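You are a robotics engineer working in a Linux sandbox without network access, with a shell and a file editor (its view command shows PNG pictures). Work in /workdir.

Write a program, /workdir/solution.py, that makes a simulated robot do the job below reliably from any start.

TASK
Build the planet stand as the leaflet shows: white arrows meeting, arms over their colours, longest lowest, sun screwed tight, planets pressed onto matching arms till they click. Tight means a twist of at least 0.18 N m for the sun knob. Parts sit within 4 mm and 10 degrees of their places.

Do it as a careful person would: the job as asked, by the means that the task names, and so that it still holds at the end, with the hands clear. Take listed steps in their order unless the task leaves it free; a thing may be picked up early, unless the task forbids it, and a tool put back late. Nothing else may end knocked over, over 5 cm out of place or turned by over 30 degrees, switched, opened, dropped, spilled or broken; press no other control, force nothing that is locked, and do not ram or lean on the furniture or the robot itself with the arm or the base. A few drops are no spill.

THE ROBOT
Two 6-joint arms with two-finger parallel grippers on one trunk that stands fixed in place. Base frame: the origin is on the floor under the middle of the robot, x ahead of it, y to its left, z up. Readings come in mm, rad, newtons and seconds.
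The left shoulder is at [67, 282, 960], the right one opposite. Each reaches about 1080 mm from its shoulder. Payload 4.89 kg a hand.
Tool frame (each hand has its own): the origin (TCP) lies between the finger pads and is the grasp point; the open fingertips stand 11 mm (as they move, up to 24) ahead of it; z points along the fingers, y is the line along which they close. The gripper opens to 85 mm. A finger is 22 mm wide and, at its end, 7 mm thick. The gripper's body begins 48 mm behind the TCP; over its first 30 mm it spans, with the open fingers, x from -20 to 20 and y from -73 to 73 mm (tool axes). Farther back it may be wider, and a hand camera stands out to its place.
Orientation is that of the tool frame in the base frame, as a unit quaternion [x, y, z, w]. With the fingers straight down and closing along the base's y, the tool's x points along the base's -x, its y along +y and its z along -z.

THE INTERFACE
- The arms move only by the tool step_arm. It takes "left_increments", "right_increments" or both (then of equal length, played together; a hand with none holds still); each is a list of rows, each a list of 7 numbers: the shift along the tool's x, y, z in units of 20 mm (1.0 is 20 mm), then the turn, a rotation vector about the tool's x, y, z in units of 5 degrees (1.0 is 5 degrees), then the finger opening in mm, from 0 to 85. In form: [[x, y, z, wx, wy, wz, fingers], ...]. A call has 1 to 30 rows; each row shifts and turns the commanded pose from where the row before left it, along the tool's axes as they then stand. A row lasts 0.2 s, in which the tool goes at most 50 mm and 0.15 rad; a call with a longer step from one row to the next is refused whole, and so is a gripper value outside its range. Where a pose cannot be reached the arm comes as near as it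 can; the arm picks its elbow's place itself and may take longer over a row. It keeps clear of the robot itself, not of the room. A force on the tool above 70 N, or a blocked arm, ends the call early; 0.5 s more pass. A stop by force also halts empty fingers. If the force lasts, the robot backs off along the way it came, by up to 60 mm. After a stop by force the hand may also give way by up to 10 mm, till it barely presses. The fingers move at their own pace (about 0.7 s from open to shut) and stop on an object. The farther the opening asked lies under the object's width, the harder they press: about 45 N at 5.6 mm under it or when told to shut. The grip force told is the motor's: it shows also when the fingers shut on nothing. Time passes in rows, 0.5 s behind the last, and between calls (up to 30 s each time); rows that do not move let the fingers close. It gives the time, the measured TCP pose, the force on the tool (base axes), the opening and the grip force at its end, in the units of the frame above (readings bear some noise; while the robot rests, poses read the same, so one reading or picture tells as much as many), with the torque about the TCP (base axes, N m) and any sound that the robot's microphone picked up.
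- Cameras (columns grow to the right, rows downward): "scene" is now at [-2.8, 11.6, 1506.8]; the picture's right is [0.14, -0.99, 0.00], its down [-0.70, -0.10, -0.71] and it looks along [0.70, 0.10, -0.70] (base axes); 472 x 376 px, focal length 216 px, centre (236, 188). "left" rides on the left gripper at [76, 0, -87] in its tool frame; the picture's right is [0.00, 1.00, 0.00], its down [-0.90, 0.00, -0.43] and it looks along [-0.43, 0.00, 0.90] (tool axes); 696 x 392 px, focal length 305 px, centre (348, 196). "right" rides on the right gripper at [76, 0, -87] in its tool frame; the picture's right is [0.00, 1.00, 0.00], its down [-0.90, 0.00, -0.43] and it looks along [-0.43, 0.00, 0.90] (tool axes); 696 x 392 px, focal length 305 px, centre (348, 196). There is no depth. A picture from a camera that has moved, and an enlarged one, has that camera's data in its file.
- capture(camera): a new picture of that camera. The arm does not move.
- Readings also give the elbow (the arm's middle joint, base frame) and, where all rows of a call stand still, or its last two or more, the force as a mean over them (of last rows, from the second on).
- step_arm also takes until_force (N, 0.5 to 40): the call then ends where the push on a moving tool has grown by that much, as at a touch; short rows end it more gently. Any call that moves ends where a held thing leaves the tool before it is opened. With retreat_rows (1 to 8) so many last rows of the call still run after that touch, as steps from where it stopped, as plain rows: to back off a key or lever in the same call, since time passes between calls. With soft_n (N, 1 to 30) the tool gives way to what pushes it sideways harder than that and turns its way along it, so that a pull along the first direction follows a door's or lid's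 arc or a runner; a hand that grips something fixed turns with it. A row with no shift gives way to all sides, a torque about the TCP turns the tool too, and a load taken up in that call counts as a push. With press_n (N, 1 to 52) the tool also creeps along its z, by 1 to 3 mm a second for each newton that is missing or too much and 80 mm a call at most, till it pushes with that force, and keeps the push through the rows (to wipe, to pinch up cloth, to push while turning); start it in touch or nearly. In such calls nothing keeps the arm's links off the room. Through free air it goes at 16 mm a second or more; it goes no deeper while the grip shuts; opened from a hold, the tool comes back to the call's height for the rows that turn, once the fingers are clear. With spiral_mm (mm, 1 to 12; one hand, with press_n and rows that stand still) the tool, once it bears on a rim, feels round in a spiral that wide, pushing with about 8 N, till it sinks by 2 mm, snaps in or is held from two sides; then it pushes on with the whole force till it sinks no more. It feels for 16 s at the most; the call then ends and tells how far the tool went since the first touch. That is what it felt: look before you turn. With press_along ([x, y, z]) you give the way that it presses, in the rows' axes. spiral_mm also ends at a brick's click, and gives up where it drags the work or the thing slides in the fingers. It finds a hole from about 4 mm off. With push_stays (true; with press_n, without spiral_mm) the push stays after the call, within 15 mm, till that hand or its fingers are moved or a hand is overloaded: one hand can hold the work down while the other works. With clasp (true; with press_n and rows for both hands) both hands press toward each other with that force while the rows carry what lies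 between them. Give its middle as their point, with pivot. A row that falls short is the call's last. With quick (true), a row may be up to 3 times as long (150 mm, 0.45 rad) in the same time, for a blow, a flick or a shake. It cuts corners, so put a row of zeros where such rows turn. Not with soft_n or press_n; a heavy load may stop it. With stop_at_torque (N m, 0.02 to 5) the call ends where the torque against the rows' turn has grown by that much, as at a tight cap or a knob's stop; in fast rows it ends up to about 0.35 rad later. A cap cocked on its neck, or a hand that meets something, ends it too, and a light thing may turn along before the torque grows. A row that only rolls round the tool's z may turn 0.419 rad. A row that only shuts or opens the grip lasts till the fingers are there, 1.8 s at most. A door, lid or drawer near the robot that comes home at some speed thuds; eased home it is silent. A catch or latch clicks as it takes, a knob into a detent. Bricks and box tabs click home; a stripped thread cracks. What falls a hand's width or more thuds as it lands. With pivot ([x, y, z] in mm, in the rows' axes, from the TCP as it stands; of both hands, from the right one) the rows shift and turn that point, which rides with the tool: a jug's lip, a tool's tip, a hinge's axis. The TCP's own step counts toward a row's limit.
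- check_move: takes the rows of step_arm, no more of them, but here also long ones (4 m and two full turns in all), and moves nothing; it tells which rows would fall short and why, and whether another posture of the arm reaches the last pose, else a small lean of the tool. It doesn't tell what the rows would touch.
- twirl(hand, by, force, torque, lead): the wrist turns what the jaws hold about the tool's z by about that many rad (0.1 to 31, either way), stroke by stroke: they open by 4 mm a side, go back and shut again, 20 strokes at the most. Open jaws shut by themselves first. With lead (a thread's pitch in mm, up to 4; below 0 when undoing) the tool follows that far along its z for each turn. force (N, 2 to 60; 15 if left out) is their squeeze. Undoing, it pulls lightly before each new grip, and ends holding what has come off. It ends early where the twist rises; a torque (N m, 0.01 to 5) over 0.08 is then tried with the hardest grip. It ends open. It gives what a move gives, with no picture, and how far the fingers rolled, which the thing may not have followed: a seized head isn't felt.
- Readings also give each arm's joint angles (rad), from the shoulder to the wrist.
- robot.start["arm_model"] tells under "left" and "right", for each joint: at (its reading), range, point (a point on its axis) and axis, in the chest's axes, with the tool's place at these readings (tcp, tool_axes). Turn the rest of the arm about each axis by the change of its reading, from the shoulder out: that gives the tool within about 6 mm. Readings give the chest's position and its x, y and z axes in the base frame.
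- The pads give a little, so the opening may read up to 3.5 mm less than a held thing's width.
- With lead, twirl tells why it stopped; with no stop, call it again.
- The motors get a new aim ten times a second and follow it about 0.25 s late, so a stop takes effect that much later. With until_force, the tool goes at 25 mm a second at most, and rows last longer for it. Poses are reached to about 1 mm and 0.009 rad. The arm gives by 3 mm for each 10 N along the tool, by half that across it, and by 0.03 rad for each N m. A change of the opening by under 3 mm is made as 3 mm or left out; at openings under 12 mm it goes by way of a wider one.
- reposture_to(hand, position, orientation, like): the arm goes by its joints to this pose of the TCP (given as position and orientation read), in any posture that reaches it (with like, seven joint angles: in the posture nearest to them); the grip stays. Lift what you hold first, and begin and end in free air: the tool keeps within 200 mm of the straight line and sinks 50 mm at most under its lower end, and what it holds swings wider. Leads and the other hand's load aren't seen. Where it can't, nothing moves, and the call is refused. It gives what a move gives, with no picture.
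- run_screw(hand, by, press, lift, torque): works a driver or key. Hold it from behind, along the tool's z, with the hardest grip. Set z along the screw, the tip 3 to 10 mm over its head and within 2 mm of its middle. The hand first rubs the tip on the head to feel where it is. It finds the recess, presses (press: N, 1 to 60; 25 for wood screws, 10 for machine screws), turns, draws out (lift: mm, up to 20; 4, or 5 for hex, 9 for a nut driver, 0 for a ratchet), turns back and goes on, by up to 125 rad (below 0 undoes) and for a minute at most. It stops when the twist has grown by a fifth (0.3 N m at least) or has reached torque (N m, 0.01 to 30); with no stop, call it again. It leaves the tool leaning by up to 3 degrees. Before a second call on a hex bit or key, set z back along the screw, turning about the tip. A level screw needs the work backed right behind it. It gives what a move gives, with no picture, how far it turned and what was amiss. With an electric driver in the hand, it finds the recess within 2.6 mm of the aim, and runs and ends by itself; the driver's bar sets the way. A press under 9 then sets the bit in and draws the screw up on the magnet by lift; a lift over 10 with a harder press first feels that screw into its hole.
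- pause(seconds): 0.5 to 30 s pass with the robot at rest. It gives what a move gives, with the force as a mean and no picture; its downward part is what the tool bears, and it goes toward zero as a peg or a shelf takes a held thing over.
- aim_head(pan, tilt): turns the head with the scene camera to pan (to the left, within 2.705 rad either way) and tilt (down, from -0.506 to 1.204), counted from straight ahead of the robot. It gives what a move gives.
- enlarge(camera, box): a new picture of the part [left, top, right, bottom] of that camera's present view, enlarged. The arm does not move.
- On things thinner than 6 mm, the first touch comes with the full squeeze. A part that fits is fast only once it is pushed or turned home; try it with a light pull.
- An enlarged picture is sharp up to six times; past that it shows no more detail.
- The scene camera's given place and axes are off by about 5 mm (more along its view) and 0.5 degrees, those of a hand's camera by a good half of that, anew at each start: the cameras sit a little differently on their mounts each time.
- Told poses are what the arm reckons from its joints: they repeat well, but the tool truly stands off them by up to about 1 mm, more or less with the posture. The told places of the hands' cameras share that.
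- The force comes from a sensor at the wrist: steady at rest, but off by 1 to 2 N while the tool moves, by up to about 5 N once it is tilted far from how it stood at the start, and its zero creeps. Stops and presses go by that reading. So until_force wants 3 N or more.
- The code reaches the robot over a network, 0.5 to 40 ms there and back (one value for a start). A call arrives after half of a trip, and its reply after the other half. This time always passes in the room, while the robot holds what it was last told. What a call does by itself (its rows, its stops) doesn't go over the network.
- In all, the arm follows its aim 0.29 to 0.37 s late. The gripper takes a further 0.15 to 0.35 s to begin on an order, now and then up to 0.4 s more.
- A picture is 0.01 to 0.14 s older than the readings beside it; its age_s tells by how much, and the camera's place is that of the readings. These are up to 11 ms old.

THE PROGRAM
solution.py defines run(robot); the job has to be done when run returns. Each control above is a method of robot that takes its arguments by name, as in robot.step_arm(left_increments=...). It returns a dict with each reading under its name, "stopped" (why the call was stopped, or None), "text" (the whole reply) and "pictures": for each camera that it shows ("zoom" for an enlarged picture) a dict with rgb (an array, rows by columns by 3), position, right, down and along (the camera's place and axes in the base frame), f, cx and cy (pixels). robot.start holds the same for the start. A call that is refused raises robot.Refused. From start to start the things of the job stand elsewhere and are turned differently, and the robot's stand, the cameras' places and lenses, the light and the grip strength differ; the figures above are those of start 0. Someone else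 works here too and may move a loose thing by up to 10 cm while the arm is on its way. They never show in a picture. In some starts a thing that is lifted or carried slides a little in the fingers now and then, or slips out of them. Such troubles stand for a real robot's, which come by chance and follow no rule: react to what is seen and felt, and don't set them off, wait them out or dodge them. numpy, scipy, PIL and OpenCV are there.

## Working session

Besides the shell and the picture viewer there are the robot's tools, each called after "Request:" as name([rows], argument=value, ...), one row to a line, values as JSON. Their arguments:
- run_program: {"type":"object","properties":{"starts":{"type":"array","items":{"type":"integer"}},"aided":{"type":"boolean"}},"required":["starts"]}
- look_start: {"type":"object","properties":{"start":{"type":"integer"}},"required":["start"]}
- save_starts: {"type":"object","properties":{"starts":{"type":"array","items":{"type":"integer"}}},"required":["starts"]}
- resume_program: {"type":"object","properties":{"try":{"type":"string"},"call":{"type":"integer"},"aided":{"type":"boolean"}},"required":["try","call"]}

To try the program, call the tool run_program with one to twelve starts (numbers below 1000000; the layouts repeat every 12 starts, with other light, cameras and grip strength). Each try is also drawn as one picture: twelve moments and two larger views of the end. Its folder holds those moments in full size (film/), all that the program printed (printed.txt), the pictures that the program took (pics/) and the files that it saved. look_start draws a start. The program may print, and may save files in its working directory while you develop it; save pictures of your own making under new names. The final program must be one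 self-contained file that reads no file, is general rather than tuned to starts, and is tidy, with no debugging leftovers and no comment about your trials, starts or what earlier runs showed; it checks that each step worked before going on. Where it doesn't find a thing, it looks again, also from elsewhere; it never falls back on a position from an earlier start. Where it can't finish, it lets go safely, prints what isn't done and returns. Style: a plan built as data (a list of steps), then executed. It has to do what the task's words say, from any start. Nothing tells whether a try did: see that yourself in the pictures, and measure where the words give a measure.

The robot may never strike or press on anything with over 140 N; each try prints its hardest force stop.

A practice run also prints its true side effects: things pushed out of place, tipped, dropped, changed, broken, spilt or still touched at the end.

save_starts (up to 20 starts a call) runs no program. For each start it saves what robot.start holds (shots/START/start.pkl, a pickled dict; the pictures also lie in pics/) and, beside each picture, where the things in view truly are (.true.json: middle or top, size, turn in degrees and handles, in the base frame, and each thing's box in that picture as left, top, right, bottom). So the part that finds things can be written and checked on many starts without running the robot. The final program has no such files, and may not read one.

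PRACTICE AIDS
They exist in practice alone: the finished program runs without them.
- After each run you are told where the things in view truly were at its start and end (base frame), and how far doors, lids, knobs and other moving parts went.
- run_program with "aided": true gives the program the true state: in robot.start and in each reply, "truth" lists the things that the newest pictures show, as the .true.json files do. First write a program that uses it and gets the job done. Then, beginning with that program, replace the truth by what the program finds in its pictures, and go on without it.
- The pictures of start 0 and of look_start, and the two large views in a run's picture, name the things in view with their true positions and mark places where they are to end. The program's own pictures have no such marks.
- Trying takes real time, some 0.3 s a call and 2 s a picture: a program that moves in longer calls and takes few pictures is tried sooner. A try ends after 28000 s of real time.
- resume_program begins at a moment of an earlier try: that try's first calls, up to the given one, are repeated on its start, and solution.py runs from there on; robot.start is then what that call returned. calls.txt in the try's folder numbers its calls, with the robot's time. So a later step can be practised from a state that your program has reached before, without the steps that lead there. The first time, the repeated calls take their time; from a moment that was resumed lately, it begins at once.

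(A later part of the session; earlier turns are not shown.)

```bash
cd /workdir && cat src/f_arm.py src/h_plan.py
```

```text
# --------------------------------------------------------------------------
# The robot's arms and hands
# --------------------------------------------------------------------------

DOWN = np.diag([-1.0, 1.0, -1.0])
CAMERA_MOUNT = frame((76.3, 0, -87.1), turn([0, -25.47, 0]) @ turn([0, 0, 90]))
HAND_FOCAL, HAND_PICTURE, SCENE_PICTURE = 304.8, np.array([696, 392]), np.array([472, 376])
SHUT, WIDE_OPEN = 0.0, 85.0
IDLE_SQUEEZE = 1.5
LINK_RADIUS = 50.0


class Trouble(Exception):
    """A step did not work as it should."""


def leaning(azimuth, lean, roll=0.0):
    """Tool axes with the wrist leaning toward the azimuth; without roll the camera is on top."""
    return turn(azimuth * UP) @ turn([0, lean, 0]) @ turn(roll * UP) @ DOWN


def fingertip(opening):
    """How far the fingertips stand ahead of the TCP."""
    return float(np.interp(opening, (12, 28, 35, 50, 70, 85), (24.1, 23.6, 23.0, 20.9, 16.2, 11.0)))


@lru_cache(maxsize=None)
def make_hand(shut, opened):
    """The room that the fingers take between two openings, and the rest of the hand."""
    tip, inner, outer = fingertip(shut), shut / 2, opened / 2
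    wide = max(62, outer + 31)
    fingers = [block("hand", (-half, half), (side * near, side * far), (tip - 40, end))
               for side in (-1, 1) for half, near, far, end in ((11, inner, outer + 7, tip),
                                                                (9, inner + 7, outer + 16, tip - 12))]
    palm = [block("hand", (-20, 20), (side * inner, side * wide), (-46, tip - 42)) for side in (-1, 1)]
    palm += [block("hand", (-20, 20), (-wide, wide), (-95, -45)), disc("hand", 40, -215, -92),
             block("hand", (-55, -20), (-17, 17), (-112, -69)), block("hand", (65, 100), (-21, 21), (-118, -83)),
             block("hand", (30, 72), (-8, 8), (-132, -112))]
    return Body("fingers", fingers), Body("palm", palm)


def make_finger_marks():
    """The edges of the wide open fingers that the hand's camera sees."""
    ends = np.array([[(11, 44.15, -24), (11, 44.15, 5)], [(11, 49.25, -24), (11, 49.25, 5)],
                     [(11, 44.6, -26.3), (11, 48.6, -26.3)], [(9.5, 44.5, 9.9), (9.5, 48.5, 9.9)],
                     [(-11, 42.7, -20), (-11, 42.7, 4)], [(-6, 42.6, 11), (5, 42.6, 11)]])
    return Body("finger marks", [Print(np.vstack([ends, ends * [1, -1, 1]]))])


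class Arm:
    """The postures of one arm, with its elbow up."""

    def __init__(self, model, chest):
        points, sideways = np.array(model["point"]), np.array(model["axis"][1])
        self.shoulder = points[0] + chest
        self.offset = (points[6] - points[0]) @ sideways
        self.upper, self.fore = (np.linalg.norm(np.cross(points[end] - points[start], sideways))
                                 for start, end in ((1, 3), (3, 4)))
        self.wrist, self.flange = abs(np.array(model["axis"][5:]) @ (model["tcp"] - points[5]))

    def posture(self, pose):
        """The angles (pan, then the wrist's pitch, side and roll) and the wrist's two joints."""
        outer = pose[:3, 3] - self.flange * pose[:3, 2]
        away = outer - self.shoulder
        pan = bearing(away) - np.degrees(np.arcsin(np.clip(self.offset / np.hypot(*away[:2]), -1, 1)))
        ahead = heading(pan)
        local = np.array([ahead, (-ahead[1], ahead[0], 0), UP]) @ pose[:3, :3] @ DOWN
        pitch, side, roll = np.arctan2(local[0, 2], local[2, 2]), -np.arcsin(local[1, 2]), np.arctan2(*local[1, :2])
        inner = outer - self.wrist * (np.cos(pitch) * ahead - np.sin(pitch) * UP)
        return np.array([pan, *np.degrees([pitch, side, roll])]), inner, outer

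    def strain(self, pose, leeway=0.0):
        """Zero for an easy pose, growing toward the arm's limits, infinite beyond them."""
        (_, pitch, side, roll), inner, _ = self.posture(pose)
        reach = np.sqrt(max(np.sum((inner - self.shoulder) ** 2) - self.offset ** 2, 0))
        spare = self.upper + self.fore - reach
        if not 18 - 2 * leeway < spare < 600 or abs(roll) > 169 + leeway or abs(side) > 65 or not -80 < pitch < 55:
            return np.inf
        return max(1 - spare / 70, 0) ** 2 + max(abs(roll) - 160, 0) / 30 + (side / 65) ** 4

    def links(self, pose):
        """Points along the middle of the forearm and the wrist."""
        (pan, *_), inner, outer = self.posture(pose)
        sideways = heading(pan + 90)
        end = inner - self.offset * sideways
        line = end - self.shoulder
        reach = np.linalg.norm(line)
        along = (self.upper ** 2 - self.fore ** 2 + reach ** 2) / (2 * reach)
        elbow = self.shoulder + (along * line + np.sqrt(max(self.upper ** 2 - along ** 2, 0))
                                 * np.cross(line, sideways)) / reach
        return np.vstack([np.linspace(elbow, end, 10), np.linspace(end, inner, 4), np.linspace(inner, outer, 4)])

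    def blend(self, start, end, step=30.0):
        """Poses a step apart between two poses, with the wrist's joints turning evenly."""
        first, last = self.posture(start)[0], self.posture(end)[0]
        count = int(max(np.linalg.norm(end[:3, 3] - start[:3, 3]), 4.3 * np.linalg.norm(last - first)) / step) + 1
        return [frame(place, turn(pan * UP) @ turn([0, pitch, 0]) @ turn([side, 0, 0]) @ turn(roll * UP) @ DOWN)
                for place, (pan, pitch, side, roll)
                in zip(np.linspace(start[:3, 3], end[:3, 3], count + 1)[1:], np.linspace(first, last, count + 1)[1:])]


class Hand:
    """One arm's gripper, camera and force sensor.

    held is the part in it, in the tool's frame, and picked_at where the tool took it;
    zero is what the force sensor reads in free air.
    """

    def __init__(self, robot, side):
        self.robot, self.side = robot, side
        self.arm = Arm(robot.start["arm_model"][side], np.array(robot.start["chest position"]))
        self.reply = robot.start
        self.opening = WIDE_OPEN
        self.correction = np.eye(4)
        self.held = self.picked_at = None
        self.zero = np.zeros(3)
        self.heard = ""

    def reading(self, name):
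        return np.array(self.reply[f"{self.side}_{name}"], float)

    @property
    def pose(self):
        return frame(self.reading("position"), Rotation.from_quat(self.reading("orientation")).as_matrix())

    @property
    def width(self):
        return self.reply[f"{self.side}_width"]

    @property
    def squeeze(self):
        return self.reply[f"{self.side}_grasp_force"]

    @property
    def load(self):
        """The held part where it is now."""
        return self.held.at(self.pose @ self.held.pose)

    def bodies(self):
        """What the hand's own camera sees of the hand."""
        fingers, palm = make_hand(round(self.width), round(self.width))
        return [fingers.at(self.pose), replace(palm, solids=palm.solids[:3], pose=self.pose)]

    def send(self, rows, **options):
        """Plays the rows; tells why they were stopped, if they were."""
        for first in range(0, len(rows), 30):
            played = [[*map(float, row), float(self.opening)] for row in rows[first:first + 30]]
            self.reply = self.robot.step_arm(**{f"{self.side}_increments": played}, **options)
            self.heard += self.reply.get("heard") or ""
            if self.reply["stopped"]:
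                break
        return self.reply["stopped"]

    def rest(self, rows=1, **options):
        return self.send([np.zeros(6)] * rows, **options)

    def follow(self, poses, pace=45.0, **options):
        """Goes through the poses, by at most pace mm a row."""
        rows, last = [], self.pose
        for pose in poses:
            shift, rotation = np.array([pose[:3, 3] - last[:3, 3], turn_between(last, pose)]) @ last[:3, :3]
            count = int(max(np.linalg.norm(shift) / pace, np.linalg.norm(rotation) / 8.3)) + 1
            rows += [np.r_[shift @ turn(rotation * done / count) / 20, rotation / 5] / count for done in range(count)]
            last = pose
        return self.send(rows, **options)

    def move(self, pose, pace=20.0, **options):
        return self.follow([pose], pace, **options)

    def shift(self, shift, pace=20.0, **options):
        return self.move(shifted(self.pose, shift), pace, **options)

    def settle(self, pose, within=0.6):
        """Takes up what is left between the tool and a pose close by."""
        for _ in range(3):
            off = np.linalg.norm(pose[:3, 3] - self.pose[:3, 3])
            if off < within and np.linalg.norm(turn_between(self.pose, pose)) < within:
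                return
            self.move(pose)

    def feel(self):
        self.rest(3)
        return self.reading("contact_force")

    def twist(self, axis):
        """The torque reading in N m about an upright axis through a point."""
        moment = np.cross(self.pose[:3, 3] - axis, self.feel()) / 1000
        return (self.reading("ft_torque") + moment)[2]

    def press(self, force, rows=5, **options):
        """Pushes straight down with this force."""
        return self.rest(rows, press_n=float(max(force + self.zero[2], 1)),
                         press_along=[float(share) for share in -self.pose[2, :3]], **options)

    def grip(self, opening):
        if opening != self.opening:
            self.opening = opening
            self.rest()

    def pinches(self, part):
        return self.squeeze > IDLE_SQUEEZE and -5.5 - part.leeway < self.width - part.width < 3 + part.leeway

    def check_grip(self):
        part = self.held
        if part is not None and not self.pinches(part):
            self.rest(3)
            if not self.pinches(part):
                self.held = None
                raise Trouble(f"the {part.name} is no longer in the fingers")

    def look(self, point=None, size=None):
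        """The whole picture, or an enlarged one that is size mm high round a point."""
        if point is None:
            return View(self.robot.capture(camera=self.side)["pictures"][self.side], self.correction, self.bodies())
        local = carry(inverse(self.pose @ CAMERA_MOUNT), point)
        depth = max(local[2], 30)
        half = HAND_PICTURE / 2 * np.clip(size * HAND_FOCAL / depth / HAND_PICTURE[1], 1 / 6, 0.98)
        middle = np.clip(HAND_PICTURE / 2 + HAND_FOCAL * local[:2] / depth, half, HAND_PICTURE - half)
        box = [int(round(edge)) for edge in (*(middle - half), *(middle + half))]
        return View(self.robot.enlarge(camera=self.side, box=box)["pictures"]["zoom"], self.correction, self.bodies())

    def calibrate(self):
        """Finds from the open fingers how the camera sits on its mount."""
        views = [self.look(carry(self.pose, (0, side * 44, -8)), 45) for side in (-1, 1)]
        for view in views:
            view.blockers = []
        tool = views[0].told @ inverse(CAMERA_MOUNT)
        guesses = [make_finger_marks().at(tool @ frame(offset * UP)) for offset in (0, -5, 5, -10, 10)]
        seen, share = max((fit(guess, views, (2.5, 2.5, 2.5, 0.1, 0.1, 0.1)) for guess in guesses),
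                          key=lambda found: found[1])
        if share > 0.6:
            self.correction = inverse(CAMERA_MOUNT) @ inverse(seen.pose) @ tool @ CAMERA_MOUNT


# --------------------------------------------------------------------------
# Choosing grasps, viewpoints and routes
# --------------------------------------------------------------------------

HOVER = 16.0
SLACK = 2.5
DETOURS = ((0, 0), (100, 0), (150, 0), (150, 0.25), (210, 0), (210, 0.25), (260, 0.15), (210, 0.6), (300, 0.4), (300, 1))


@dataclass(eq=False)
class Grasp:
    """The tool's pose in a part's frame.  Grasps of one style differ only by a turn about its axis."""
    pose: np.ndarray
    style: tuple
    cost: float


def corner_grasp(corner, width, azimuth, lean, roll):
    """The grasp that has the pads' lowest corners at this point."""
    axes = leaning(azimuth, lean, roll)
    to_corner = fingertip(width) * axes[:, 2] + 11 * axes[:, 0] * np.sign(axes[:, 0] @ heading(azimuth))
    return Grasp(frame(corner - to_corner, axes), (lean, roll), ((lean - 28) / 25) ** 2)


@lru_cache(maxsize=None)
def ring_grasps(width):
    """The pads' lowest corners take the hub's sides, so that the post passes in front of the hand."""
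    return [corner_grasp(np.interp(lean, (0, 23, 42, 70), (11, 3, 3, -3)) * heading(azimuth) - 4 * UP,
                         width, azimuth, lean, roll)
            for azimuth, lean, roll in product(span(0, 350, 10), (0, 10, 20, 26, 31, 36, 42, 50, 60, 70), (0, 180))]


@lru_cache(maxsize=None)
def bar_grasps(length):
    """The pads take an arm's bar, from any of its four sides, or the boss at its end."""
    from_top = [corner_grasp(np.array([x, 0, -4.0]), BAR_WIDTH, azimuth, lean, roll)
                for x, azimuth, lean, roll in product(span(24, length - 22, 8), (0, 180), (0, 20, 35, 50), (0, 180))]
    return [replace(grasp, pose=turned(grasp.pose, (side, 0, 0), -UP), cost=grasp.cost + grasp.pose[0, 3] / length)
            for grasp in from_top for side in (0, 90, 180, 270)] + \
        [replace(grasp, pose=shifted(grasp.pose, (length, 0, 8.5)), cost=grasp.cost + 1)
         for grasp in ring_grasps(BAR_WIDTH)]


@lru_cache(maxsize=None)
def knob_grasps(width):
    """The ends of the pads take the ball."""
    grasps = []
    for azimuth, lean, roll, twist in product(span(0, 345, 15), span(10, 150, 10), (0, 180), (0, -15, 15, -30, 30)):
        axes = leaning(azimuth, lean, roll + twist)
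        middle = np.array([0, 0, fingertip(width) - 0.28 * width])
        cost = ((lean - 50) / 40) ** 2 + (twist / 40) ** 2
        grasps.append(Grasp(frame(-axes @ middle, axes), (lean, roll + twist), cost))
    return grasps


def grasps_from_above(part, lift=0.0):
    """The grasps that suit the part as it lies, made shallower by the lift."""
    if part.width == BAR_WIDTH:
        grasps, askew = bar_grasps(part.solids[-1].at[0]), 0.5
    else:
        grasps, askew = (knob_grasps if part.knob else ring_grasps)(part.width), 0.3
    upward = part.pose[2, :3]
    return [replace(grasp, pose=shifted(grasp.pose, lift * upward)) if lift else grasp for grasp in grasps
            if upward @ grasp.pose[:3, 2] < -0.45 and abs(upward @ grasp.pose[:3, 1]) < askew]


def gaps(hand, pose, obstacles, shut, opened):
    """For each obstacle, its distance from the fingers and from the rest of the hand and arm."""
    fingers, palm = (body.at(pose) for body in make_hand(round(shut), round(opened)))
    links = hand.arm.links(pose)
    rows = []
    for obstacle in obstacles:
        distances = obstacle.distance(np.vstack([links, pose[:3, 3]]))
        near = [gap_between(body, obstacle) if distances[-1] < reach else reach
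                for body, reach in ((fingers, 90), (palm, 260))]
        rows.append((near[0], min(near[1], distances[:-1].min() - LINK_RADIUS)))
    return np.array(rows)


def clearance(hand, pose, obstacles, opening):
    """How far the hand, its arm and its load are from everything."""
    least = gaps(hand, pose, obstacles, opening, opening).min()
    if hand.held is None:
        return least
    load = hand.held.at(pose @ hand.held.pose)
    return min(least, *(gap_between(load, obstacle) for obstacle in obstacles))


def awkwardness(hand, pose, part, obstacles, slack=0.0):
    """The cost of having the hand on a part in this pose: infinite where it cannot be."""
    strain = hand.arm.strain(pose, slack) + hand.arm.strain(raised(pose, 40), slack) / 2
    if strain == np.inf:
        return strain
    rest = Body("rest", part.solids[1:], part.pose) if part.solids[1:] else None
    fingers, palm = gaps(hand, pose, obstacles + ([rest] if rest else []), part.width, part.opening).T
    if fingers.min() < -slack or palm.min() < 3 - slack:
        return np.inf
    return strain + 2 * np.exp(-fingers / 2.5).sum() + 3 * np.exp(-palm / 6).sum()


def cheapest(options, surcharge, effort):
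    """Adds a surcharge that is slow to reckon to the cheaper of the options (cost, ...); lists them by the sum."""
    found = []
    for cost, *rest in sorted(options, key=lambda option: option[0]):
        if cost == np.inf or len(found) == effort:
            break
        cost += surcharge(*rest)
        if cost < np.inf:
            found.append((cost, *rest))
    return sorted(found, key=lambda option: option[0])


def placing(hand, grasp, goal, obstacles, effort=5, slack=0.0):
    """The cost and the tool's pose for bringing a part to its goal; a knob's collar must be in the camera's view."""
    if goal.knob and unit(carry(grasp, CAMERA_MOUNT[:3, 3]))[2] > 0.6:
        return np.inf, None
    poses = [goal.pose @ level((0, 0, 0), spin) @ grasp for spin in ([0] if goal.keyed else span(0, 345, 15))]
    options = [(hand.arm.strain(raised(pose, goal.way + HOVER), slack), pose) for pose in poses]
    found = cheapest(options, lambda pose: awkwardness(hand, pose, goal, obstacles, slack), effort)
    return found[0] if found else (np.inf, None)


def placing_pose(hand, goal, obstacles):
    """The tool's pose for placing the part as it is held, or None; a ring may be let go just short of its seat."""
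    short = 0.0 if goal.knob else SLACK
    pose = placing(hand, inverse(hand.held.pose), goal.at(raised(goal.pose, short)), obstacles, 12, SLACK)[1]
    return None if pose is None else raised(pose, -short)


def placing_costs(goal, obstacles):
    """A function that gives, and remembers, the cost of placing the part with a hand and grasp."""
    known = {}

    def cost(hand, grasp):
        key = (hand, grasp if goal.keyed else grasp.style)
        if key not in known:
            known[key] = placing(hand, grasp.pose, goal, obstacles)[0]
        return known[key]
    return cost


def reaching(hand, part, grasp):
    """The cost of reaching a part, which grows on the other arm's side."""
    over = -np.sign(hand.arm.shoulder[1]) * part.place[1]
    return np.inf if over > 330 else max(over, 0) / 300 + hand.arm.strain(part.pose @ grasp)


def no_cost(hand, grasp):
    return 0.0


def choose_grasp(part, hands, obstacles, shunned, onward=no_cost, lift=0.0):
    """The cost, hand and grasp that are best for picking the part up, given the cost of going on with it.

    Closing the fingers along a shunned direction costs extra.
    """
    def surcharge(hand, grasp):
        cost = onward(hand, grasp)
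        return cost if cost == np.inf else cost + awkwardness(hand, part.pose @ grasp.pose, part, obstacles)

    def dislike(grasp):
        return 3 * sum(abs(direction @ part.pose[:3, :3] @ grasp.pose[:3, 1]) > 0.92 for direction in shunned)

    options = [(grasp.cost + dislike(grasp) + reaching(hand, part, grasp.pose), hand, grasp)
               for hand in hands for grasp in grasps_from_above(part, lift)]
    return (cheapest(options, surcharge, 40) or [(np.inf, None, None)])[0]


def resting_axes(hand):
    """How to lay the held part down: a ring level, a knob with its collar low, as nearly as the hand allows."""
    axes = (hand.picked_at @ hand.held.pose)[:3, :3]
    for angle in np.linspace(max(tilt_of(axes) - 85 * hand.held.knob, 0), 0, 19):
        rotation = turn(angle * unit(swing(axes[:, 2], UP)))
        _, closing, pointing = rotation[2] @ hand.picked_at[:3, :3]
        if abs(closing) < 0.72 and pointing < -0.3:
            break
    return rotation @ axes


def resting_poses(hand, bench):
    """The held part turned every way on clear places of the tray; each with its cost."""
    others = [body for body in bench.obstacles() if body not in (bench.table, bench.tray)]
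    part = hand.held.at(frame(axes=resting_axes(hand)))
    fingers, palm = (body.at(part.pose @ inverse(hand.held.pose))
                     for body in make_hand(round(part.width), round(part.opening)))
    height = -min(body.points()[:, 2].min() + sunk for body, sunk in ((part, 0), (fingers, 1), (palm, 0)))
    places = carry(bench.tray.pose, grid(span(-360, 360, 30), span(-130, 130, 26), height))
    for yaw in span(0, 340, 20):
        laid = turned(part.pose, yaw * UP)
        points = places[:, None] + carry(laid, part.skin[::len(part.skin) // 40])
        room = np.min([body.distance(points).min(1) for body in others], axis=0)
        inside = bench.tray.distance(points * (1, 1, 0) + (bench.floor - 4) * UP).max(1) < -3.9
        for place, free in zip(places[inside & (room > 12)], room[inside & (room > 12)]):
            yield 3 * np.exp(-free / 20) + abs(place[0] - bench.tray.place[0] + 40) / 200, part.at(shifted(laid, place))


def laying_pose(hand, hands, bench, onward):
    """The tool's pose for laying the held part where a hand can go on with it, or anywhere clear, or where it was."""
    grasp, obstacles = inverse(hand.held.pose), bench.obstacles()
    options = [(cost + reaching(hand, laid, grasp), laid) for cost, laid in resting_poses(hand, bench)]
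    options = [option for option in options if option[0] < np.inf]
    if not options:
        return hand.picked_at
    sequels = cheapest([(next_grasp.cost, taker, next_grasp) for taker in hands
                        for next_grasp in grasps_from_above(options[0][1])], onward, 60)[:12:2]
    relays = [(cost + later + 2 * reaching(taker, laid, next_grasp.pose), laid, taker, next_grasp.pose)
              for cost, laid in options for later, taker, next_grasp in sequels]

    def laying(laid):
        return awkwardness(hand, laid.pose @ grasp, laid, obstacles, 2 * SLACK)

    def relaying(laid, taker, next_grasp):
        cost = laying(laid)
        return cost if cost == np.inf else cost + awkwardness(taker, laid.pose @ next_grasp, laid, obstacles)

    found = cheapest(sorted(relays, key=lambda relay: relay[0])[:600], relaying, 20) or cheapest(options, laying, 10)
    return found[0][1].pose @ grasp if found else hand.picked_at


def viewpoint(hand, point, obstacles, screens, distance, shunned=()):
    """A free pose from which the hand's camera sees the point obliquely, past the screens and not along shunned rays."""
    options, now = [], hand.arm.posture(hand.pose)[0]
    for far, azimuth, lean, roll in product((1, 1.25, 1.6), span(0, 330, 30), (0, 15, 30, 45), span(0, 315, 45)):
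        axes = leaning(azimuth, lean, roll)
        ray = axes @ CAMERA_MOUNT[:3, 2]
        if 0.72 < -ray[2] < 0.95 and all(ray @ other < 0.93 for other in shunned):
            pose = frame(point - far * distance * ray - axes @ CAMERA_MOUNT[:3, 3], axes)
            turning = np.linalg.norm(hand.arm.posture(pose)[0] - now)
            options.append((hand.arm.strain(pose) + 2 * far + ray[2] + lean / 60 + turning / 400, pose, ray))
    for cost, pose, ray in sorted(options, key=lambda option: option[0]):
        line = point - np.outer(span(35, distance, 5), ray)
        if cost < np.inf and min(body.distance(line).min() for body in screens) > 15 \
                and clearance(hand, pose, obstacles, WIDE_OPEN) > 25:
            return pose
    return None


def sighting_poses(hand, above, tip, obstacles, screens):
    """Two free poses near the one above a tip from which the camera sees it past the held part, the nearer last."""
    aside = unit(above[:3, 1] * (1, 1, 0))
    stub = np.vstack([tip + around(4.5, -depth, 8) for depth in (0, 4, 8, 12)])
    carried = [*make_hand(round(hand.width), round(hand.width)), hand.held]
    options = []
    for offset in product((0, -22, 22, -50, 50, -105, 105), (0, -25, 25), (0, 15, 40)):
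        pose = shifted(above, offset @ np.array([np.cross(aside, UP), aside, UP]))
        local = carry(inverse(pose @ CAMERA_MOUNT), stub)
        shown = np.all(abs(local[:, :2]) * HAND_FOCAL < local[:, 2:] * (HAND_PICTURE / 2 - 12), axis=1)
        shown &= ~hidden(stub, carry(pose, CAMERA_MOUNT[:3, 3]), [body.at(pose @ body.pose) for body in carried] + screens)
        if shown.mean() > 0.4:
            options.append((np.linalg.norm(offset) / 200 - shown.mean() + hand.arm.strain(pose, SLACK) / 5, pose))
    poses = []
    for cost, pose in sorted(options, key=lambda option: option[0]):
        if cost < np.inf and len(poses) < 2 and all(np.linalg.norm(pose - other) > 35 for other in poses) \
                and clearance(hand, pose, obstacles, hand.width) > 6:
            poses.append(pose)
    return sorted(poses, key=lambda pose: -np.linalg.norm(pose - above))


def free_round(hand, pose, sun, obstacles):
    """Whether the hand has room to be in this pose on its way round the sun."""
    return hand.arm.strain(pose) + hand.arm.strain(raised(pose, 40)) / 2 < 1.1 \
        and gaps(hand, pose, obstacles, sun.width, sun.opening).min() > 6


def free_turn(hand, sun, way, obstacles):
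    """By how many degrees, up to 60, the hand can go round the sun this way (1 is counter-clockwise)."""
    return next((angle - 10 for angle in span(10, 60, 10)
                 if not free_round(hand, turned(hand.pose, way * angle * UP, sun.place), sun, obstacles)), 60.0)


def widest_sweep(hand, sun, obstacles):
    """The longest free way round the sun in degrees, and the tool's pose at its clockwise end."""
    sweeps = []
    for (lean, roll), grasp in {grasp.style: grasp for grasp in knob_grasps(sun.width)}.items():
        if 30 <= lean <= 80 and roll in (0, 180):
            poses = [level(sun.place, spin) @ grasp.pose for spin in span(0, 350, 10)]
            free = [free_round(hand, pose, sun, obstacles) for pose in poses] * 2
            sweeps += [(10.0 * (free[first:first + 25] + [False]).index(False) - 10, pose)
                       for first, pose in enumerate(poses)]
    return max(sweeps, key=lambda sweep: sweep[0])


def ways(hand, target, floor):
    """Ways to the target, as corner poses: on low for a share of the way, with or without turning, then up and over."""
    start, home = hand.pose, np.array([600, 0.4 * hand.arm.shoulder[1], 0])
    start_pan, end_pan = (hand.arm.posture(pose)[0][0] for pose in (start, target))

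    def lifted(pose, height, back):
        return shifted(pose, max(floor + height - pose[2, 3], 0) * UP + back * (home - pose[:3, 3]) * (1, 1, 0))

    for share, (model, pan) in product((0, 0.35, 0.6), ((start, start_pan), (target, end_pan))):
        low = frame(start[:3, 3] + share * (target - start)[:3, 3] * (1, 1, 0),
                    turn((start_pan + share * (end_pan - start_pan) - pan) * UP) @ model[:3, :3])
        for detour in DETOURS:
            for rise in (lifted(low, *detour), low)[:1 + (detour[0] > 0)]:
                yield start, low, rise, lifted(target, *detour), target


def route(hand, target, bench):
    """Poses that lead to the target through free air, in short steps if it is narrow.

    A part is carried slowly, and as low and as far from the table's front edge as there is room for.
    """
    ends, opening, obstacles = (hand.pose, target), max(hand.opening, hand.width), bench.obstacles()
    end_gaps = [clearance(hand, pose, obstacles, opening) for pose in ends]
    known = {}

    def free(pose, margin):
        if pose.tobytes() not in known:
            known[pose.tobytes()] = clearance(hand, pose, obstacles, opening) if hand.arm.strain(pose, 4) < np.inf else -99
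        needed = min(margin, *(min(0.7 * gap, gap - 1) + 0.15 * np.linalg.norm(pose[:3, 3] - end[:3, 3])
                               + 0.1 * np.linalg.norm(turn_between(pose, end)) for gap, end in zip(end_gaps, ends)))
        return known[pose.tobytes()] > needed

    def cost(poses):
        x, _, z = np.transpose([pose[:3, 3] for pose in poses])
        hazard = np.maximum(z - bench.floor - 70, 0) + np.maximum(bench.tray.place[0] - 90 - x, 0)
        return len(poses) + (hand.held is not None) * hazard.sum() / 15

    for margin, step in ((15, 30 if hand.held is None else 20), (4, 12)):
        options = [[pose for start, end in zip(corners, corners[1:]) if not np.allclose(start, end)
                    for pose in hand.arm.blend(start, end, step)] for corners in ways(hand, target, bench.floor)]
        for poses in sorted(options, key=cost):
            order = sorted(range(len(poses)), key=lambda index: (poses[index].tobytes() not in known, index % 4))
            if all(free(poses[index], margin) for index in order):
                return poses
    return None
```

```bash
cd /workdir && cat src/i_work.py
```

```text
# --------------------------------------------------------------------------
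# Finding, fetching and setting down
# --------------------------------------------------------------------------

ROUGH_FIT, FAIR_FIT, GOOD_FIT, SURE_FIT = 0.2, 0.33, 0.45, 0.65


def extent(part):
    return np.ptp(part.skin, axis=0).max()


def middle_of(part):
    return carry(part.pose, (part.skin.min(0) + part.skin.max(0)) / 2)


def close_ups(hand, part):
    """An enlarged picture of a knob or a ring's hub, and for a long part the whole picture too."""
    if part.knob:
        return [hand.look(middle_of(part), extent(part) + 22)]
    return [hand.look(part.place, part.width + 24)] + ([hand.look()] if part.keyed else [])


class Worker:
    """The two hands, of which one is busy while the other is parked, and what is known of the bench.

    failed_grips holds the directions along which the fingers have closed in vain since they last took something.
    """

    def __init__(self, robot, parts):
        self.robot = robot
        self.hands = [Hand(robot, side) for side in ("left", "right")]
        self.bench = Bench()
        self.wanted = list(parts)
        self.scene_correction = np.eye(4)
        self.busy = None
        self.failed_grips = []

    # Moving

    def parking(self, hand):
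        return frame((400, np.sign(hand.arm.shoulder[1]) * 410, self.bench.floor + 340 if self.bench.tray else 1090),
                     DOWN)

    def travel(self, hand, target):
        if self.busy not in (None, hand):
            self.park()
        self.busy = hand
        if np.linalg.norm(hand.pose[:3, 3] - target[:3, 3]) < 3 and np.linalg.norm(turn_between(hand.pose, target)) < 2:
            return
        poses = route(hand, target, self.bench)
        if poses is None and hand.arm.strain(raised(hand.pose, 40), 4) < np.inf:
            hand.shift(40 * UP, until_force=8)
            poses = route(hand, target, self.bench)
        if poses is None:
            raise Trouble("no free way for the arm")
        stopped = hand.follow(poses)
        hand.check_grip()
        if stopped or np.linalg.norm(hand.pose[:3, 3] - target[:3, 3]) > 20:
            raise Trouble("the arm did not get there")
        hand.settle(target, 2.5)

    def park(self):
        if self.busy is not None:
            self.travel(self.busy, self.parking(self.busy))
            self.busy = None

    def go_and_look(self, point, distance, subject=(), shunned=()):
        """Takes a hand to where it sees the point, hidden by nothing but the subject; returns that hand."""
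        obstacles = self.bench.obstacles()
        screens = [body for body in obstacles if all(body.pose is not part.pose for part in subject)]
        for hand in sorted(self.hands, key=lambda hand: np.linalg.norm(point - hand.arm.shoulder)):
            pose = viewpoint(hand, point, obstacles, screens, distance, shunned)
            if pose is not None:
                self.travel(hand, pose)
                hand.grip(WIDE_OPEN)
                return hand
        raise Trouble("no place to look from")

    # Finding

    def get_ready(self):
        """Parks the hands, checks the cameras and finds what is on the table."""
        bench = self.bench
        for hand in self.hands:
            hand.follow(hand.arm.blend(hand.pose, self.parking(hand)))
            hand.rest()
            hand.calibrate()
        for pan, tilt in ((0.05, 0.74), (0.35, 0.74), (-0.25, 0.74), (0.05, 0.9), (0.05, 0.6)):
            self.robot.aim_head(pan=pan, tilt=tilt)
            first = survey_picture(self.robot, np.eye(4))
            seen = spot_base(first, (875, 0, USUAL_TABLE_HEIGHT + BASE_HEIGHT), (325, 500))
            if seen is not None:
                break
        else:
            raise Trouble("the base is not to be seen")
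        bench.base = seen
        bench.find_fixtures(first, seen)
        if not self.measure_base():
            raise Trouble("the base cannot be made out")
        self.park()
        view = survey_picture(self.robot, np.eye(4))
        shift = bench.base.place - fit_stand(bench.base, [view], (9, 9, 9, 0, 0, 0))[0].place
        first.pose = view.pose = shifted(view.told, shift)
        self.scene_correction = inverse(view.told) @ view.pose
        bench.find_fixtures(first, seen.at(level((*(seen.place + shift)[:2], bench.base.place[2]))))
        bench.loose = bench.spot_parts(view, self.wanted)

    def measure_base(self):
        """Measures the base from close by; tells whether that worked."""
        bench, shunned = self.bench, []
        for _ in range(4):
            hand = self.go_and_look(bench.base.place + 60 * UP, 260, bench.stand(), shunned)
            wide = hand.look()
            shunned.append(wide.pose[:3, 2])
            base = spot_base(wide, bench.base.place, (130, 130))
            if base is None:
                continue
            rings = [part.at(base.pose @ inverse(bench.base.pose) @ part.pose) for part in bench.built]
            views = [wide, *(hand.look(carry(base.pose, point), size)
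                             for point, size in (((0, 0, HEX_HEIGHT), 50), ((0, 80, 0), 70)))]
            base, share = fit_stand(base, views, (2, 2, 2, 0, 0, 1), rings)
            if share > GOOD_FIT and arrow_contrast(base, views[2]) > 0.5:
                bench.move_base(base)
                return True
        return False

    def survey(self):
        """Looks the table over with the scene camera."""
        self.park()
        self.bench.loose = self.bench.spot_parts(survey_picture(self.robot, self.scene_correction), self.wanted)

    def wanted_part(self, name):
        return next(part for part in self.wanted if part.name == name)

    def search_round(self, name):
        """Looks for a part with the hands' cameras, place by place."""
        bench = self.bench
        for place in ((0, -190, 0), (0, 110, 0), (250, -60, 0), (-250, -60, 0), (470, 0, 0), (-470, 0, 0)):
            with suppress(Trouble):
                hand = self.go_and_look(carry(bench.tray.pose, place), 330, [bench.base, *bench.stand(), *bench.loose])
                found = bench.spot_parts(hand.look(), [self.wanted_part(name)], bench.loose)
                bench.loose += found
                if found:
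                    yield

    def searches(self, name):
        """Looks ever more thoroughly for a part, pausing whenever there may be something new."""
        yield
        for _ in range(2):
            self.survey()
            yield
        yield from self.search_round(name)
        self.bench.phantoms = []

    def easiest(self, name):
        """The loose part of this name that has most room round it, or None."""
        def room(part):
            return min(body.distance(part.place[None])[0] for body in (self.bench.base, *self.bench.loose)
                       if body is not part)
        return max((part for part in self.bench.loose if part.name == name), key=room, default=None)

    def locate(self, part):
        """Measures a loose part from close by; None if it is not there."""
        bench, shunned, best, least = self.bench, [], None, GOOD_FIT
        while len(shunned) < 3 and least < SURE_FIT:
            hand = self.go_and_look(middle_of(part) if part.keyed else part.place, 200, [part], shunned)
            wide = hand.look()
            spotted = bench.look_round(wide, part)
            guess = spotted or part
            close = hand.look(middle_of(guess) if guess.keyed else guess.place, extent(guess) + 36)
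            others = [other for other in bench.loose if other is not part and other.distance(guess.place[None])[0] < 60]
            seen, share = fit_lying(guess, close, bench.levels(guess), others)
            if share > (least if spotted else SURE_FIT):
                best, least = seen, share
            if shunned and not spotted:
                break
            shunned.append(wide.pose[:3, 2])
        bench.update(part, best)
        if best is None:
            bench.phantoms.append(part)
        return best

    def find(self, name):
        for _ in self.searches(name):
            part = self.easiest(name)
            part = part and self.locate(part)
            if part is not None:
                return part
        raise Trouble(f"the {name} is not to be found")

    def inspect(self, goal):
        """Looks whether a part that is not lying about sits on its post or peg."""
        bench = self.bench
        bench.perched = []
        hand = self.go_and_look(goal.place + goal.way / 2 * UP, 230, bench.stand())
        view = hand.look(goal.place + goal.way / 2 * UP, goal.way + goal.width + 30)
        fits = [fit(goal.at(raised(goal.pose, height)), [view], (1, 1, 2, 3, 3, 2 * goal.keyed), bench.stand())
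                for height in span(0, goal.way, 5)]
        seen, share = max(fits, key=lambda found: found[1] * (found[0].place[2] > goal.place[2] - 3))
        if share > SURE_FIT and np.linalg.norm(seen.place[:2] - goal.place[:2]) < 4:
            bench.perched = [seen]

    def surroundings(self, part):
        """All but the part, with what it lies on lowered till it just bears it."""
        supports = self.bench.supports()
        sunk = np.clip(min(gap_between(part, support) for support in supports), -5, 0)
        return [body.at(raised(body.pose, sunk)) if body in supports else body for body in self.bench.obstacles(part)]

    # Holding

    def close_in(self, hand, part, grasp):
        """Lowers the open fingers round a part; returns it as seen from just above."""
        hand.opening = part.opening
        self.travel(hand, raised(part.pose @ grasp, 40))
        flat = not part.knob and tilt_of(part.pose) < 1
        spread = (1.5, 1.5, 0.15, 0.1, 0.1, part.keyed) if flat else (1.5, 1.5, 1.5, 2, 2, part.keyed)
        seen, share = fit(part, close_ups(hand, part), spread, self.bench.built + [self.bench.post])
        if share < (ROUGH_FIT if part.leeway else GOOD_FIT) or np.linalg.norm(seen.place - part.place) > 6 + part.leeway:
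            raise Trouble(f"the {part.name} has moved")
        target = shifted(part.pose @ grasp, seen.place - part.place)
        hand.settle(raised(target, 14), 1.0)
        if hand.move(target, 4, until_force=5):
            if hand.pose[2, 3] > target[2, 3] + 2.5 + part.leeway:
                raise Trouble(f"the fingers met something at the {part.name}")
            hand.shift(0.8 * UP)
        return seen

    def take_hold(self, hand, part, grasp):
        self.failed_grips.append((part.pose @ grasp.pose)[:3, 1])
        seen = self.close_in(hand, part, grasp.pose)
        hand.grip(SHUT)
        hand.held, hand.picked_at = seen.at(inverse(hand.pose) @ seen.pose), hand.pose
        hand.held.pose[1, 3] = inverse(grasp.pose)[1, 3]
        self.bench.update(part, None)
        self.bench.perched = []
        hand.check_grip()

    def pick_up(self, hand, part, grasp):
        self.take_hold(hand, part, grasp)
        hand.shift(40 * UP, 10)
        self.check_hold(hand)
        self.failed_grips = []

    def check_hold(self, hand):
        """Measures how the part sits in the fingers."""
        hand.check_grip()
        load = hand.load
        views = close_ups(hand, load)
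        spreads = ((1, 1, 0.3, 0.4, 0.4, 1) if load.keyed else (1, 1, 1, 4, 4, 0),
                   (2, 2, 2, 5, 5, 3 * load.keyed), (4, 4, 4, 12, 12, 5 * load.keyed))
        seen, share = fit_widening(load, views, spreads, self.bench.stand())
        if share > (FAIR_FIT if np.linalg.norm(seen.place - load.place) < 1.5 else GOOD_FIT):
            hand.held = seen.at(CAMERA_MOUNT @ inverse(views[0].told) @ seen.pose)
        elif not load.leeway:
            raise Trouble(f"the {load.name} is not properly in the hand")

    def let_go(self, hand, rise=40):
        part = hand.load
        hand.held = None
        hand.grip(part.opening)
        hand.shift(rise * UP)
        return part

    def set_down(self, hand, goal):
        """Lays the held part on the tray; the goal's own part is placed and turned to suit the way there."""
        own = hand.held.name == goal.name and not hand.held.leeway
        target = laying_pose(hand, self.hands, self.bench, placing_costs(goal, self.bench.obstacles()) if own else no_cost)
        self.travel(hand, raised(target, 30))
        hand.move(raised(target, -8), 5, until_force=4)
        hand.check_grip()
        laid = self.let_go(hand)
        self.bench.update(None, self.wanted_part(laid.name).at(laid.pose))

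    def put_back(self, hand):
        """Lowers the held part till it touches, if possible where it was taken, and lets go."""
        with suppress(Trouble):
            self.travel(hand, raised(hand.picked_at, 40))
        if hand.held is not None:
            hand.shift((self.bench.floor - hand.load.place[2]) * UP, 8, until_force=4)
            self.let_go(hand)

    def lay_aside(self, part, goal):
        """Takes a part in any grasp, however shallow or rough, and lays it on a clear place; tells whether there was one."""
        obstacles = self.surroundings(part)
        holds = [part, makeshift(part)][::-1 if len(self.failed_grips) % 3 == 2 else 1]
        for lift, hold in product((0, 2, 3.5), dict.fromkeys(holds)):
            _, hand, grasp = choose_grasp(hold, self.hands, obstacles, self.failed_grips, lift=lift)
            if hand is not None:
                self.pick_up(hand, hold, grasp)
                self.set_down(hand, goal)
                return True
        return False

    def make_room(self, part, goal):
        """Lays aside the nearest of the part's neighbours that can be grasped."""
        others = [other for other in self.bench.loose if other is not part and gap_between(other, part) < 30]
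        for other in sorted(others, key=lambda other: gap_between(other, part)):
            other = self.locate(other) if other in self.bench.loose else None
            if other is not None and self.lay_aside(other, goal):
                return
        raise Trouble(f"the {part.name} cannot be grasped where it lies")

    def fetch(self, goal):
        """Takes the part in a grasp that will do for its goal, laying it down on the way if need be."""
        for relays in range(6):
            part = self.find(goal.name)
            obstacles = self.surroundings(part)
            cost, hand, grasp = choose_grasp(part, self.hands, obstacles, self.failed_grips,
                                             placing_costs(goal, obstacles))
            if cost < 9 + 3 * relays and len(self.failed_grips) < 2:
                self.pick_up(hand, part, grasp)
                if placing_pose(hand, goal, self.bench.obstacles()) is not None:
                    return hand
                self.set_down(hand, goal)
            elif not self.lay_aside(part, goal):
                self.make_room(part, goal)
        raise Trouble(f"no grasp takes the {goal.name} to its place")

    def take_perched(self, goal):
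        """Takes hold of the part that sits on its post or peg."""
        part = self.bench.perched[0]
        obstacles = self.bench.obstacles(part)

        def onward(hand, grasp):
            return awkwardness(hand, shifted(part.pose, goal.place - part.place) @ grasp.pose, goal, obstacles)

        _, hand, grasp = choose_grasp(part, self.hands, obstacles, self.failed_grips, onward)
        if hand is None:
            raise Trouble(f"the {part.name} cannot be grasped where it sits")
        self.take_hold(hand, part, grasp)
        return hand
```

```bash
cd /workdir && cat src/j_steps.py
```

```text
# --------------------------------------------------------------------------
# Putting parts in place
# --------------------------------------------------------------------------

GIVE = np.array([0.15, 0.15, 0.35])
CLICK_FORCES = (14, 19, 24, 30)
SNUG_TWIST, TIGHT_TWIST, TWIST_NOISE = 0.12, 0.2, 0.07
FIRM_STROKES = (30.0, 14.0, 22.0)
POST_SPREADS = ((1.2, 1.2, 0.5, 0, 0, 0), (2, 2, 2, 0, 0, 0))
ARM_SPREADS = ((0.8, 0.8, 1, 0, 1, 2.5), (1.5, 1.5, 2, 0, 1.5, 3.5))


def above(hand, goal):
    """How far the held part is above its goal."""
    return hand.load.place[2] - goal.place[2]


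def tool_for(hand, goal):
    """The tool's pose with which the held part would be at its goal."""
    load = hand.load
    axes = goal.pose[:3, :3] if goal.keyed else turn(swing(load.pose[:3, 2], goal.pose[:3, 2])) @ load.pose[:3, :3]
    return frame(goal.place, axes) @ inverse(hand.held.pose)


def ease(hand):
    """Gives way to what pushes the hand."""
    hand.shift(GIVE * (hand.feel() - hand.zero))


def line_up(worker, hand, goal, holder_name):
    """Brings the held part over the post or peg that is to take it; returns the goal as measured from there."""
    bench = worker.bench
    holder = next(body for body in bench.stand() if body.name == holder_name)
    pose = placing_pose(hand, goal, bench.obstacles())
    if pose is None:
        raise Trouble(f"the {goal.name} cannot be put in place as it is held")
    tip = goal.place + (goal.way - goal.depth) * UP
    screens, views = [part for part in bench.built if part is not holder], []
    for stop in sighting_poses(hand, raised(pose, goal.way + HOVER), tip, bench.obstacles(), screens):
        worker.travel(hand, stop)
        views.append(hand.look(tip - 4 * UP, 44))
        views[-1].blockers.append(hand.load)
    spreads = POST_SPREADS if holder_name == "post" else ARM_SPREADS
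    seen, share = fit_widening(holder, views, spreads, screens)
    if share < FAIR_FIT:
        raise Trouble(f"the {holder.name} is not where it should be")
    shift = carry(seen.pose @ inverse(holder.pose), tip) - tip
    goal = goal.at(shifted(goal.pose, shift))
    worker.travel(hand, raised(shifted(pose, shift), goal.way + HOVER))
    worker.check_hold(hand)
    if placing_pose(hand, goal, bench.obstacles()) is None:
        raise Trouble(f"the {goal.name} has slid in the fingers")
    hand.settle(raised(tool_for(hand, goal), goal.way + 4), 0.4)
    return goal


def slide_to(worker, hand, goal, height):
    """Moves a part along its post to a height above its goal; where it binds, eases and levels it."""
    way = np.sign(height - above(hand, goal) + 1e-6) if height else -1
    for _ in range(8):
        hand.shift((height - above(hand, goal) + 3 * way) * UP, 5, until_force=6)
        hand.check_grip()
        if way * (height - above(hand, goal)) < 3 + SLACK:
            return
        ease(hand)
        worker.check_hold(hand)
        hand.move(tool_for(hand, goal.at(frame(hand.load.place, goal.pose[:3, :3]))))
    raise Trouble(f"the {goal.name} binds")


def slide_on(worker, hand, goal):
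    """Takes a ring down the post till it bears on what is below."""
    hand.zero = hand.feel()
    slide_to(worker, hand, goal, 0)
    if above(hand, goal) < -6:
        raise Trouble(f"the {goal.name} has gone down past its place")
    worker.let_go(hand, goal.way + 25)


def lower_knob(hand, goal):
    """Lowers a knob till it bears inside its bore, feeling round for the bore if the tip misses it."""
    hand.zero = hand.feel()
    hand.shift(-(above(hand, goal) + 2) * UP, 2, until_force=4)
    hand.press(5)
    if above(hand, goal) > goal.way - 2:
        hand.press(6, 3, spiral_mm=5)
    hand.check_grip()


def is_fast(hand):
    """Tries the held part with a light pull."""
    start = hand.pose[2, 3]
    hand.shift(6.5 * UP, 2)
    hand.check_grip()
    if hand.pose[2, 3] > start + 1.5:
        return False
    hand.shift(-4 * UP)
    return True


def press_on(worker, hand, goal):
    """Presses a planet onto its peg, harder and harder till it clicks."""
    hand.heard = ""
    lower_knob(hand, goal)
    if above(hand, goal) > goal.way - 2 and "snap" not in hand.heard:
        raise Trouble(f"the {goal.name} does not find its peg")
    for force in CLICK_FORCES:
        if "snap" not in hand.heard:
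            hand.press(force, 6)
    hand.check_grip()
    ease(hand)
    if "snap" not in hand.heard and not is_fast(hand):
        raise Trouble(f"the {goal.name} has not clicked")
    worker.let_go(hand)


def go_round(hand, pose, axis, first, last):
    """Takes the tool round an upright axis from one angle to another, both counted from the pose."""
    angles = np.linspace(first, last, int(abs(last - first) / 8) + 2)
    hand.follow([turned(pose, angle * UP, axis) for angle in angles[1:]])


def catch_thread(hand, goal, obstacles):
    """Sets the sun on the post and turns it till the thread holds it."""
    go_round(hand, hand.pose, goal.place, 0, free_turn(hand, goal, 1, obstacles))
    hand.settle(raised(tool_for(hand, goal), goal.way + 3), 0.4)
    lower_knob(hand, goal)
    go_round(hand, hand.pose, hand.load.place, 0, -free_turn(hand, goal, -1, obstacles))
    if not is_fast(hand):
        raise Trouble("the thread has not caught the sun")


def stroke(hand, end, sun, angle, squeeze):
    """Goes back with open fingers and turns the sun clockwise by the angle; returns the twist that it then took."""
    go_round(hand, end, sun.place, 0, angle)
    hand.settle(turned(end, angle * UP, sun.place), 1.0)
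    if hand.squeeze > IDLE_SQUEEZE:
        raise Trouble("the sun has moved")
    hand.grip(max(sun.width - squeeze, SHUT))
    if not hand.pinches(sun):
        raise Trouble("the sun is not between the fingers")
    go_round(hand, end, sun.place, angle, 0)
    twist = hand.twist(sun.place)
    hand.grip(sun.opening)
    return twist - hand.twist(sun.place)


def is_tight(twists):
    """Whether the last firm stroke and another took enough twist beyond doubt, or many did so on the whole."""
    sure = [twist > TIGHT_TWIST + TWIST_NOISE for twist in twists]
    return sum(sure) > 1 and sure[-1] or len(twists) > 8 and min(np.mean(twists), twists[-1]) > TIGHT_TWIST


def screw_on(worker, hand, goal):
    """Runs the sun down in long, light strokes and tightens it in short, firm ones, which the hand's give limits."""
    bench = worker.bench
    obstacles = bench.obstacles()
    snug = above(hand, goal) < goal.way and is_fast(hand)
    if not snug:
        catch_thread(hand, goal, obstacles)
    sun = goal.at(level(worker.let_go(hand).place))
    bench.perched = [sun]
    sweep, end = widest_sweep(hand, sun, obstacles)
    if sweep < max(FIRM_STROKES):
        raise Trouble("no room to turn the sun")
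    sun = worker.close_in(hand, sun, inverse(sun.pose) @ end)
    end, height, twists = hand.pose, sun.place[2] - goal.place[2], []
    while not is_tight(twists):
        if height < -4:
            raise Trouble("the sun does not get tight")
        angle = FIRM_STROKES[len(twists) % len(FIRM_STROKES)] if snug else sweep
        twist = stroke(hand, end, sun, angle, 4 + 2 * len(twists))
        twists = twists + [twist] if snug else []
        snug = twist > SNUG_TWIST * (1 - snug / 2) or height < -1.5
        drop = THREAD_PITCH * angle / 360
        end, height = raised(end, -drop if height > 0 else 0), height - drop
    hand.shift(40 * UP)
    bench.perched = []


# --------------------------------------------------------------------------
# The plan
# --------------------------------------------------------------------------

ATTEMPTS = 10
FARTHEST_FIRST = ("orange", "green", "grey", "red", "blue")


@dataclass
class Step:
    """A part, posed in the base's frame, what takes it, and how it is put there."""
    part: Part
    holder: str
    put: Callable


def make_plan():
    def placed(part, place, way, yaw=0.0):
        return replace(part, pose=level(place, yaw), way=way)

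    def ring(part, underside, yaw=0.0):
        return Step(placed(part, (underside + part.depth) * UP, POST_HEIGHT - underside, yaw), "post", slide_on)

    plan, planets = [ring(make_dial(), 0)], {}
    for index, colour in enumerate(sorted(ARM_LENGTHS, key=ARM_LENGTHS.get, reverse=True)):
        arm = ring(make_arm(colour), 13 + 20 * index, SECTORS[colour])
        plan += [arm, ring(make_spacer(), 23 + 20 * index)]
        planet = make_planet(colour)
        place = carry(arm.part.pose, (ARM_LENGTHS[colour], 0, BOSS_TOP + planet.depth))
        planets[colour] = Step(placed(planet, place, PEG_TOP - BOSS_TOP), arm.part.name, press_on)
    sun = make_sun()
    plan.append(Step(placed(sun, (HEX_HEIGHT + sun.depth) * UP, POST_HEIGHT - HEX_HEIGHT), "post", screw_on))
    return plan + [planets[colour] for colour in FARTHEST_FIRST]


def get_clear(worker, hand, goal):
    """Lifts the hand out of the work, and lays down what it still holds."""
    hand.rest(3)
    with suppress(Trouble):
        hand.check_grip()
    on_axis = hand.held is not None and np.linalg.norm(hand.load.place[:2] - goal.place[:2]) < 12
    if on_axis and above(hand, goal) < goal.way + 8:
        try:
            slide_to(worker, hand, goal, goal.way + HOVER)
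        except Trouble:
            hand.held = None
    if hand.held is None and hand.squeeze > IDLE_SQUEEZE:
        hand.grip(min(hand.width + FINGER_PLAY, WIDE_OPEN))
    hand.shift(np.clip(worker.bench.floor + 230 - hand.pose[2, 3], 0, 160 if on_axis else 50) * UP, until_force=12)
    if hand.held is not None:
        with suppress(Trouble):
            worker.check_hold(hand)
    if hand.held is not None:
        worker.set_down(hand, goal)


def recover(worker, goal):
    """After a trouble: leaves the busy hand empty and clear of the work."""
    hand = worker.busy
    if hand is None:
        return
    for _ in range(3):
        with suppress(Trouble):
            get_clear(worker, hand, goal)
            return
    worker.put_back(hand)


def take_stock(worker, step):
    """Before a new attempt: measures the base again and looks whether a lost part is on its post or peg."""
    bench, name = worker.bench, step.part.name
    worker.measure_base()
    if sum(part.name == name for part in bench.loose) < sum(part.name == name for part in worker.wanted):
        worker.inspect(step.part.at(bench.base.pose @ step.part.pose))


def carry_out(worker, step):
    """Tries a step till it is done; tells whether it is."""
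    bench = worker.bench
    bench.perched, worker.failed_grips = [], []
    for attempt in range(ATTEMPTS):
        try:
            if attempt:
                take_stock(worker, step)
            goal = step.part.at(bench.base.pose @ step.part.pose)
            if bench.perched:
                step.put(worker, worker.take_perched(goal), goal)
            else:
                hand = worker.fetch(goal)
                step.put(worker, hand, line_up(worker, hand, goal, step.holder))
            bench.built.append(goal)
            worker.wanted.remove(step.part)
            return True
        except Trouble as trouble:
            print(f"{step.part.name}: {trouble}")
        recover(worker, step.part.at(bench.base.pose @ step.part.pose))
    return False


def run(robot):
    plan = make_plan()
    worker = Worker(robot, [step.part for step in plan])
    try:
        worker.get_ready()
        for step in plan:
            if not carry_out(worker, step) and step.holder == "post":
                break
        worker.park()
    except Trouble as trouble:
        print(trouble)
    print("Not done: " + ", ".join(part.name for part in worker.wanted) if worker.wanted else "The stand is built.")
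```

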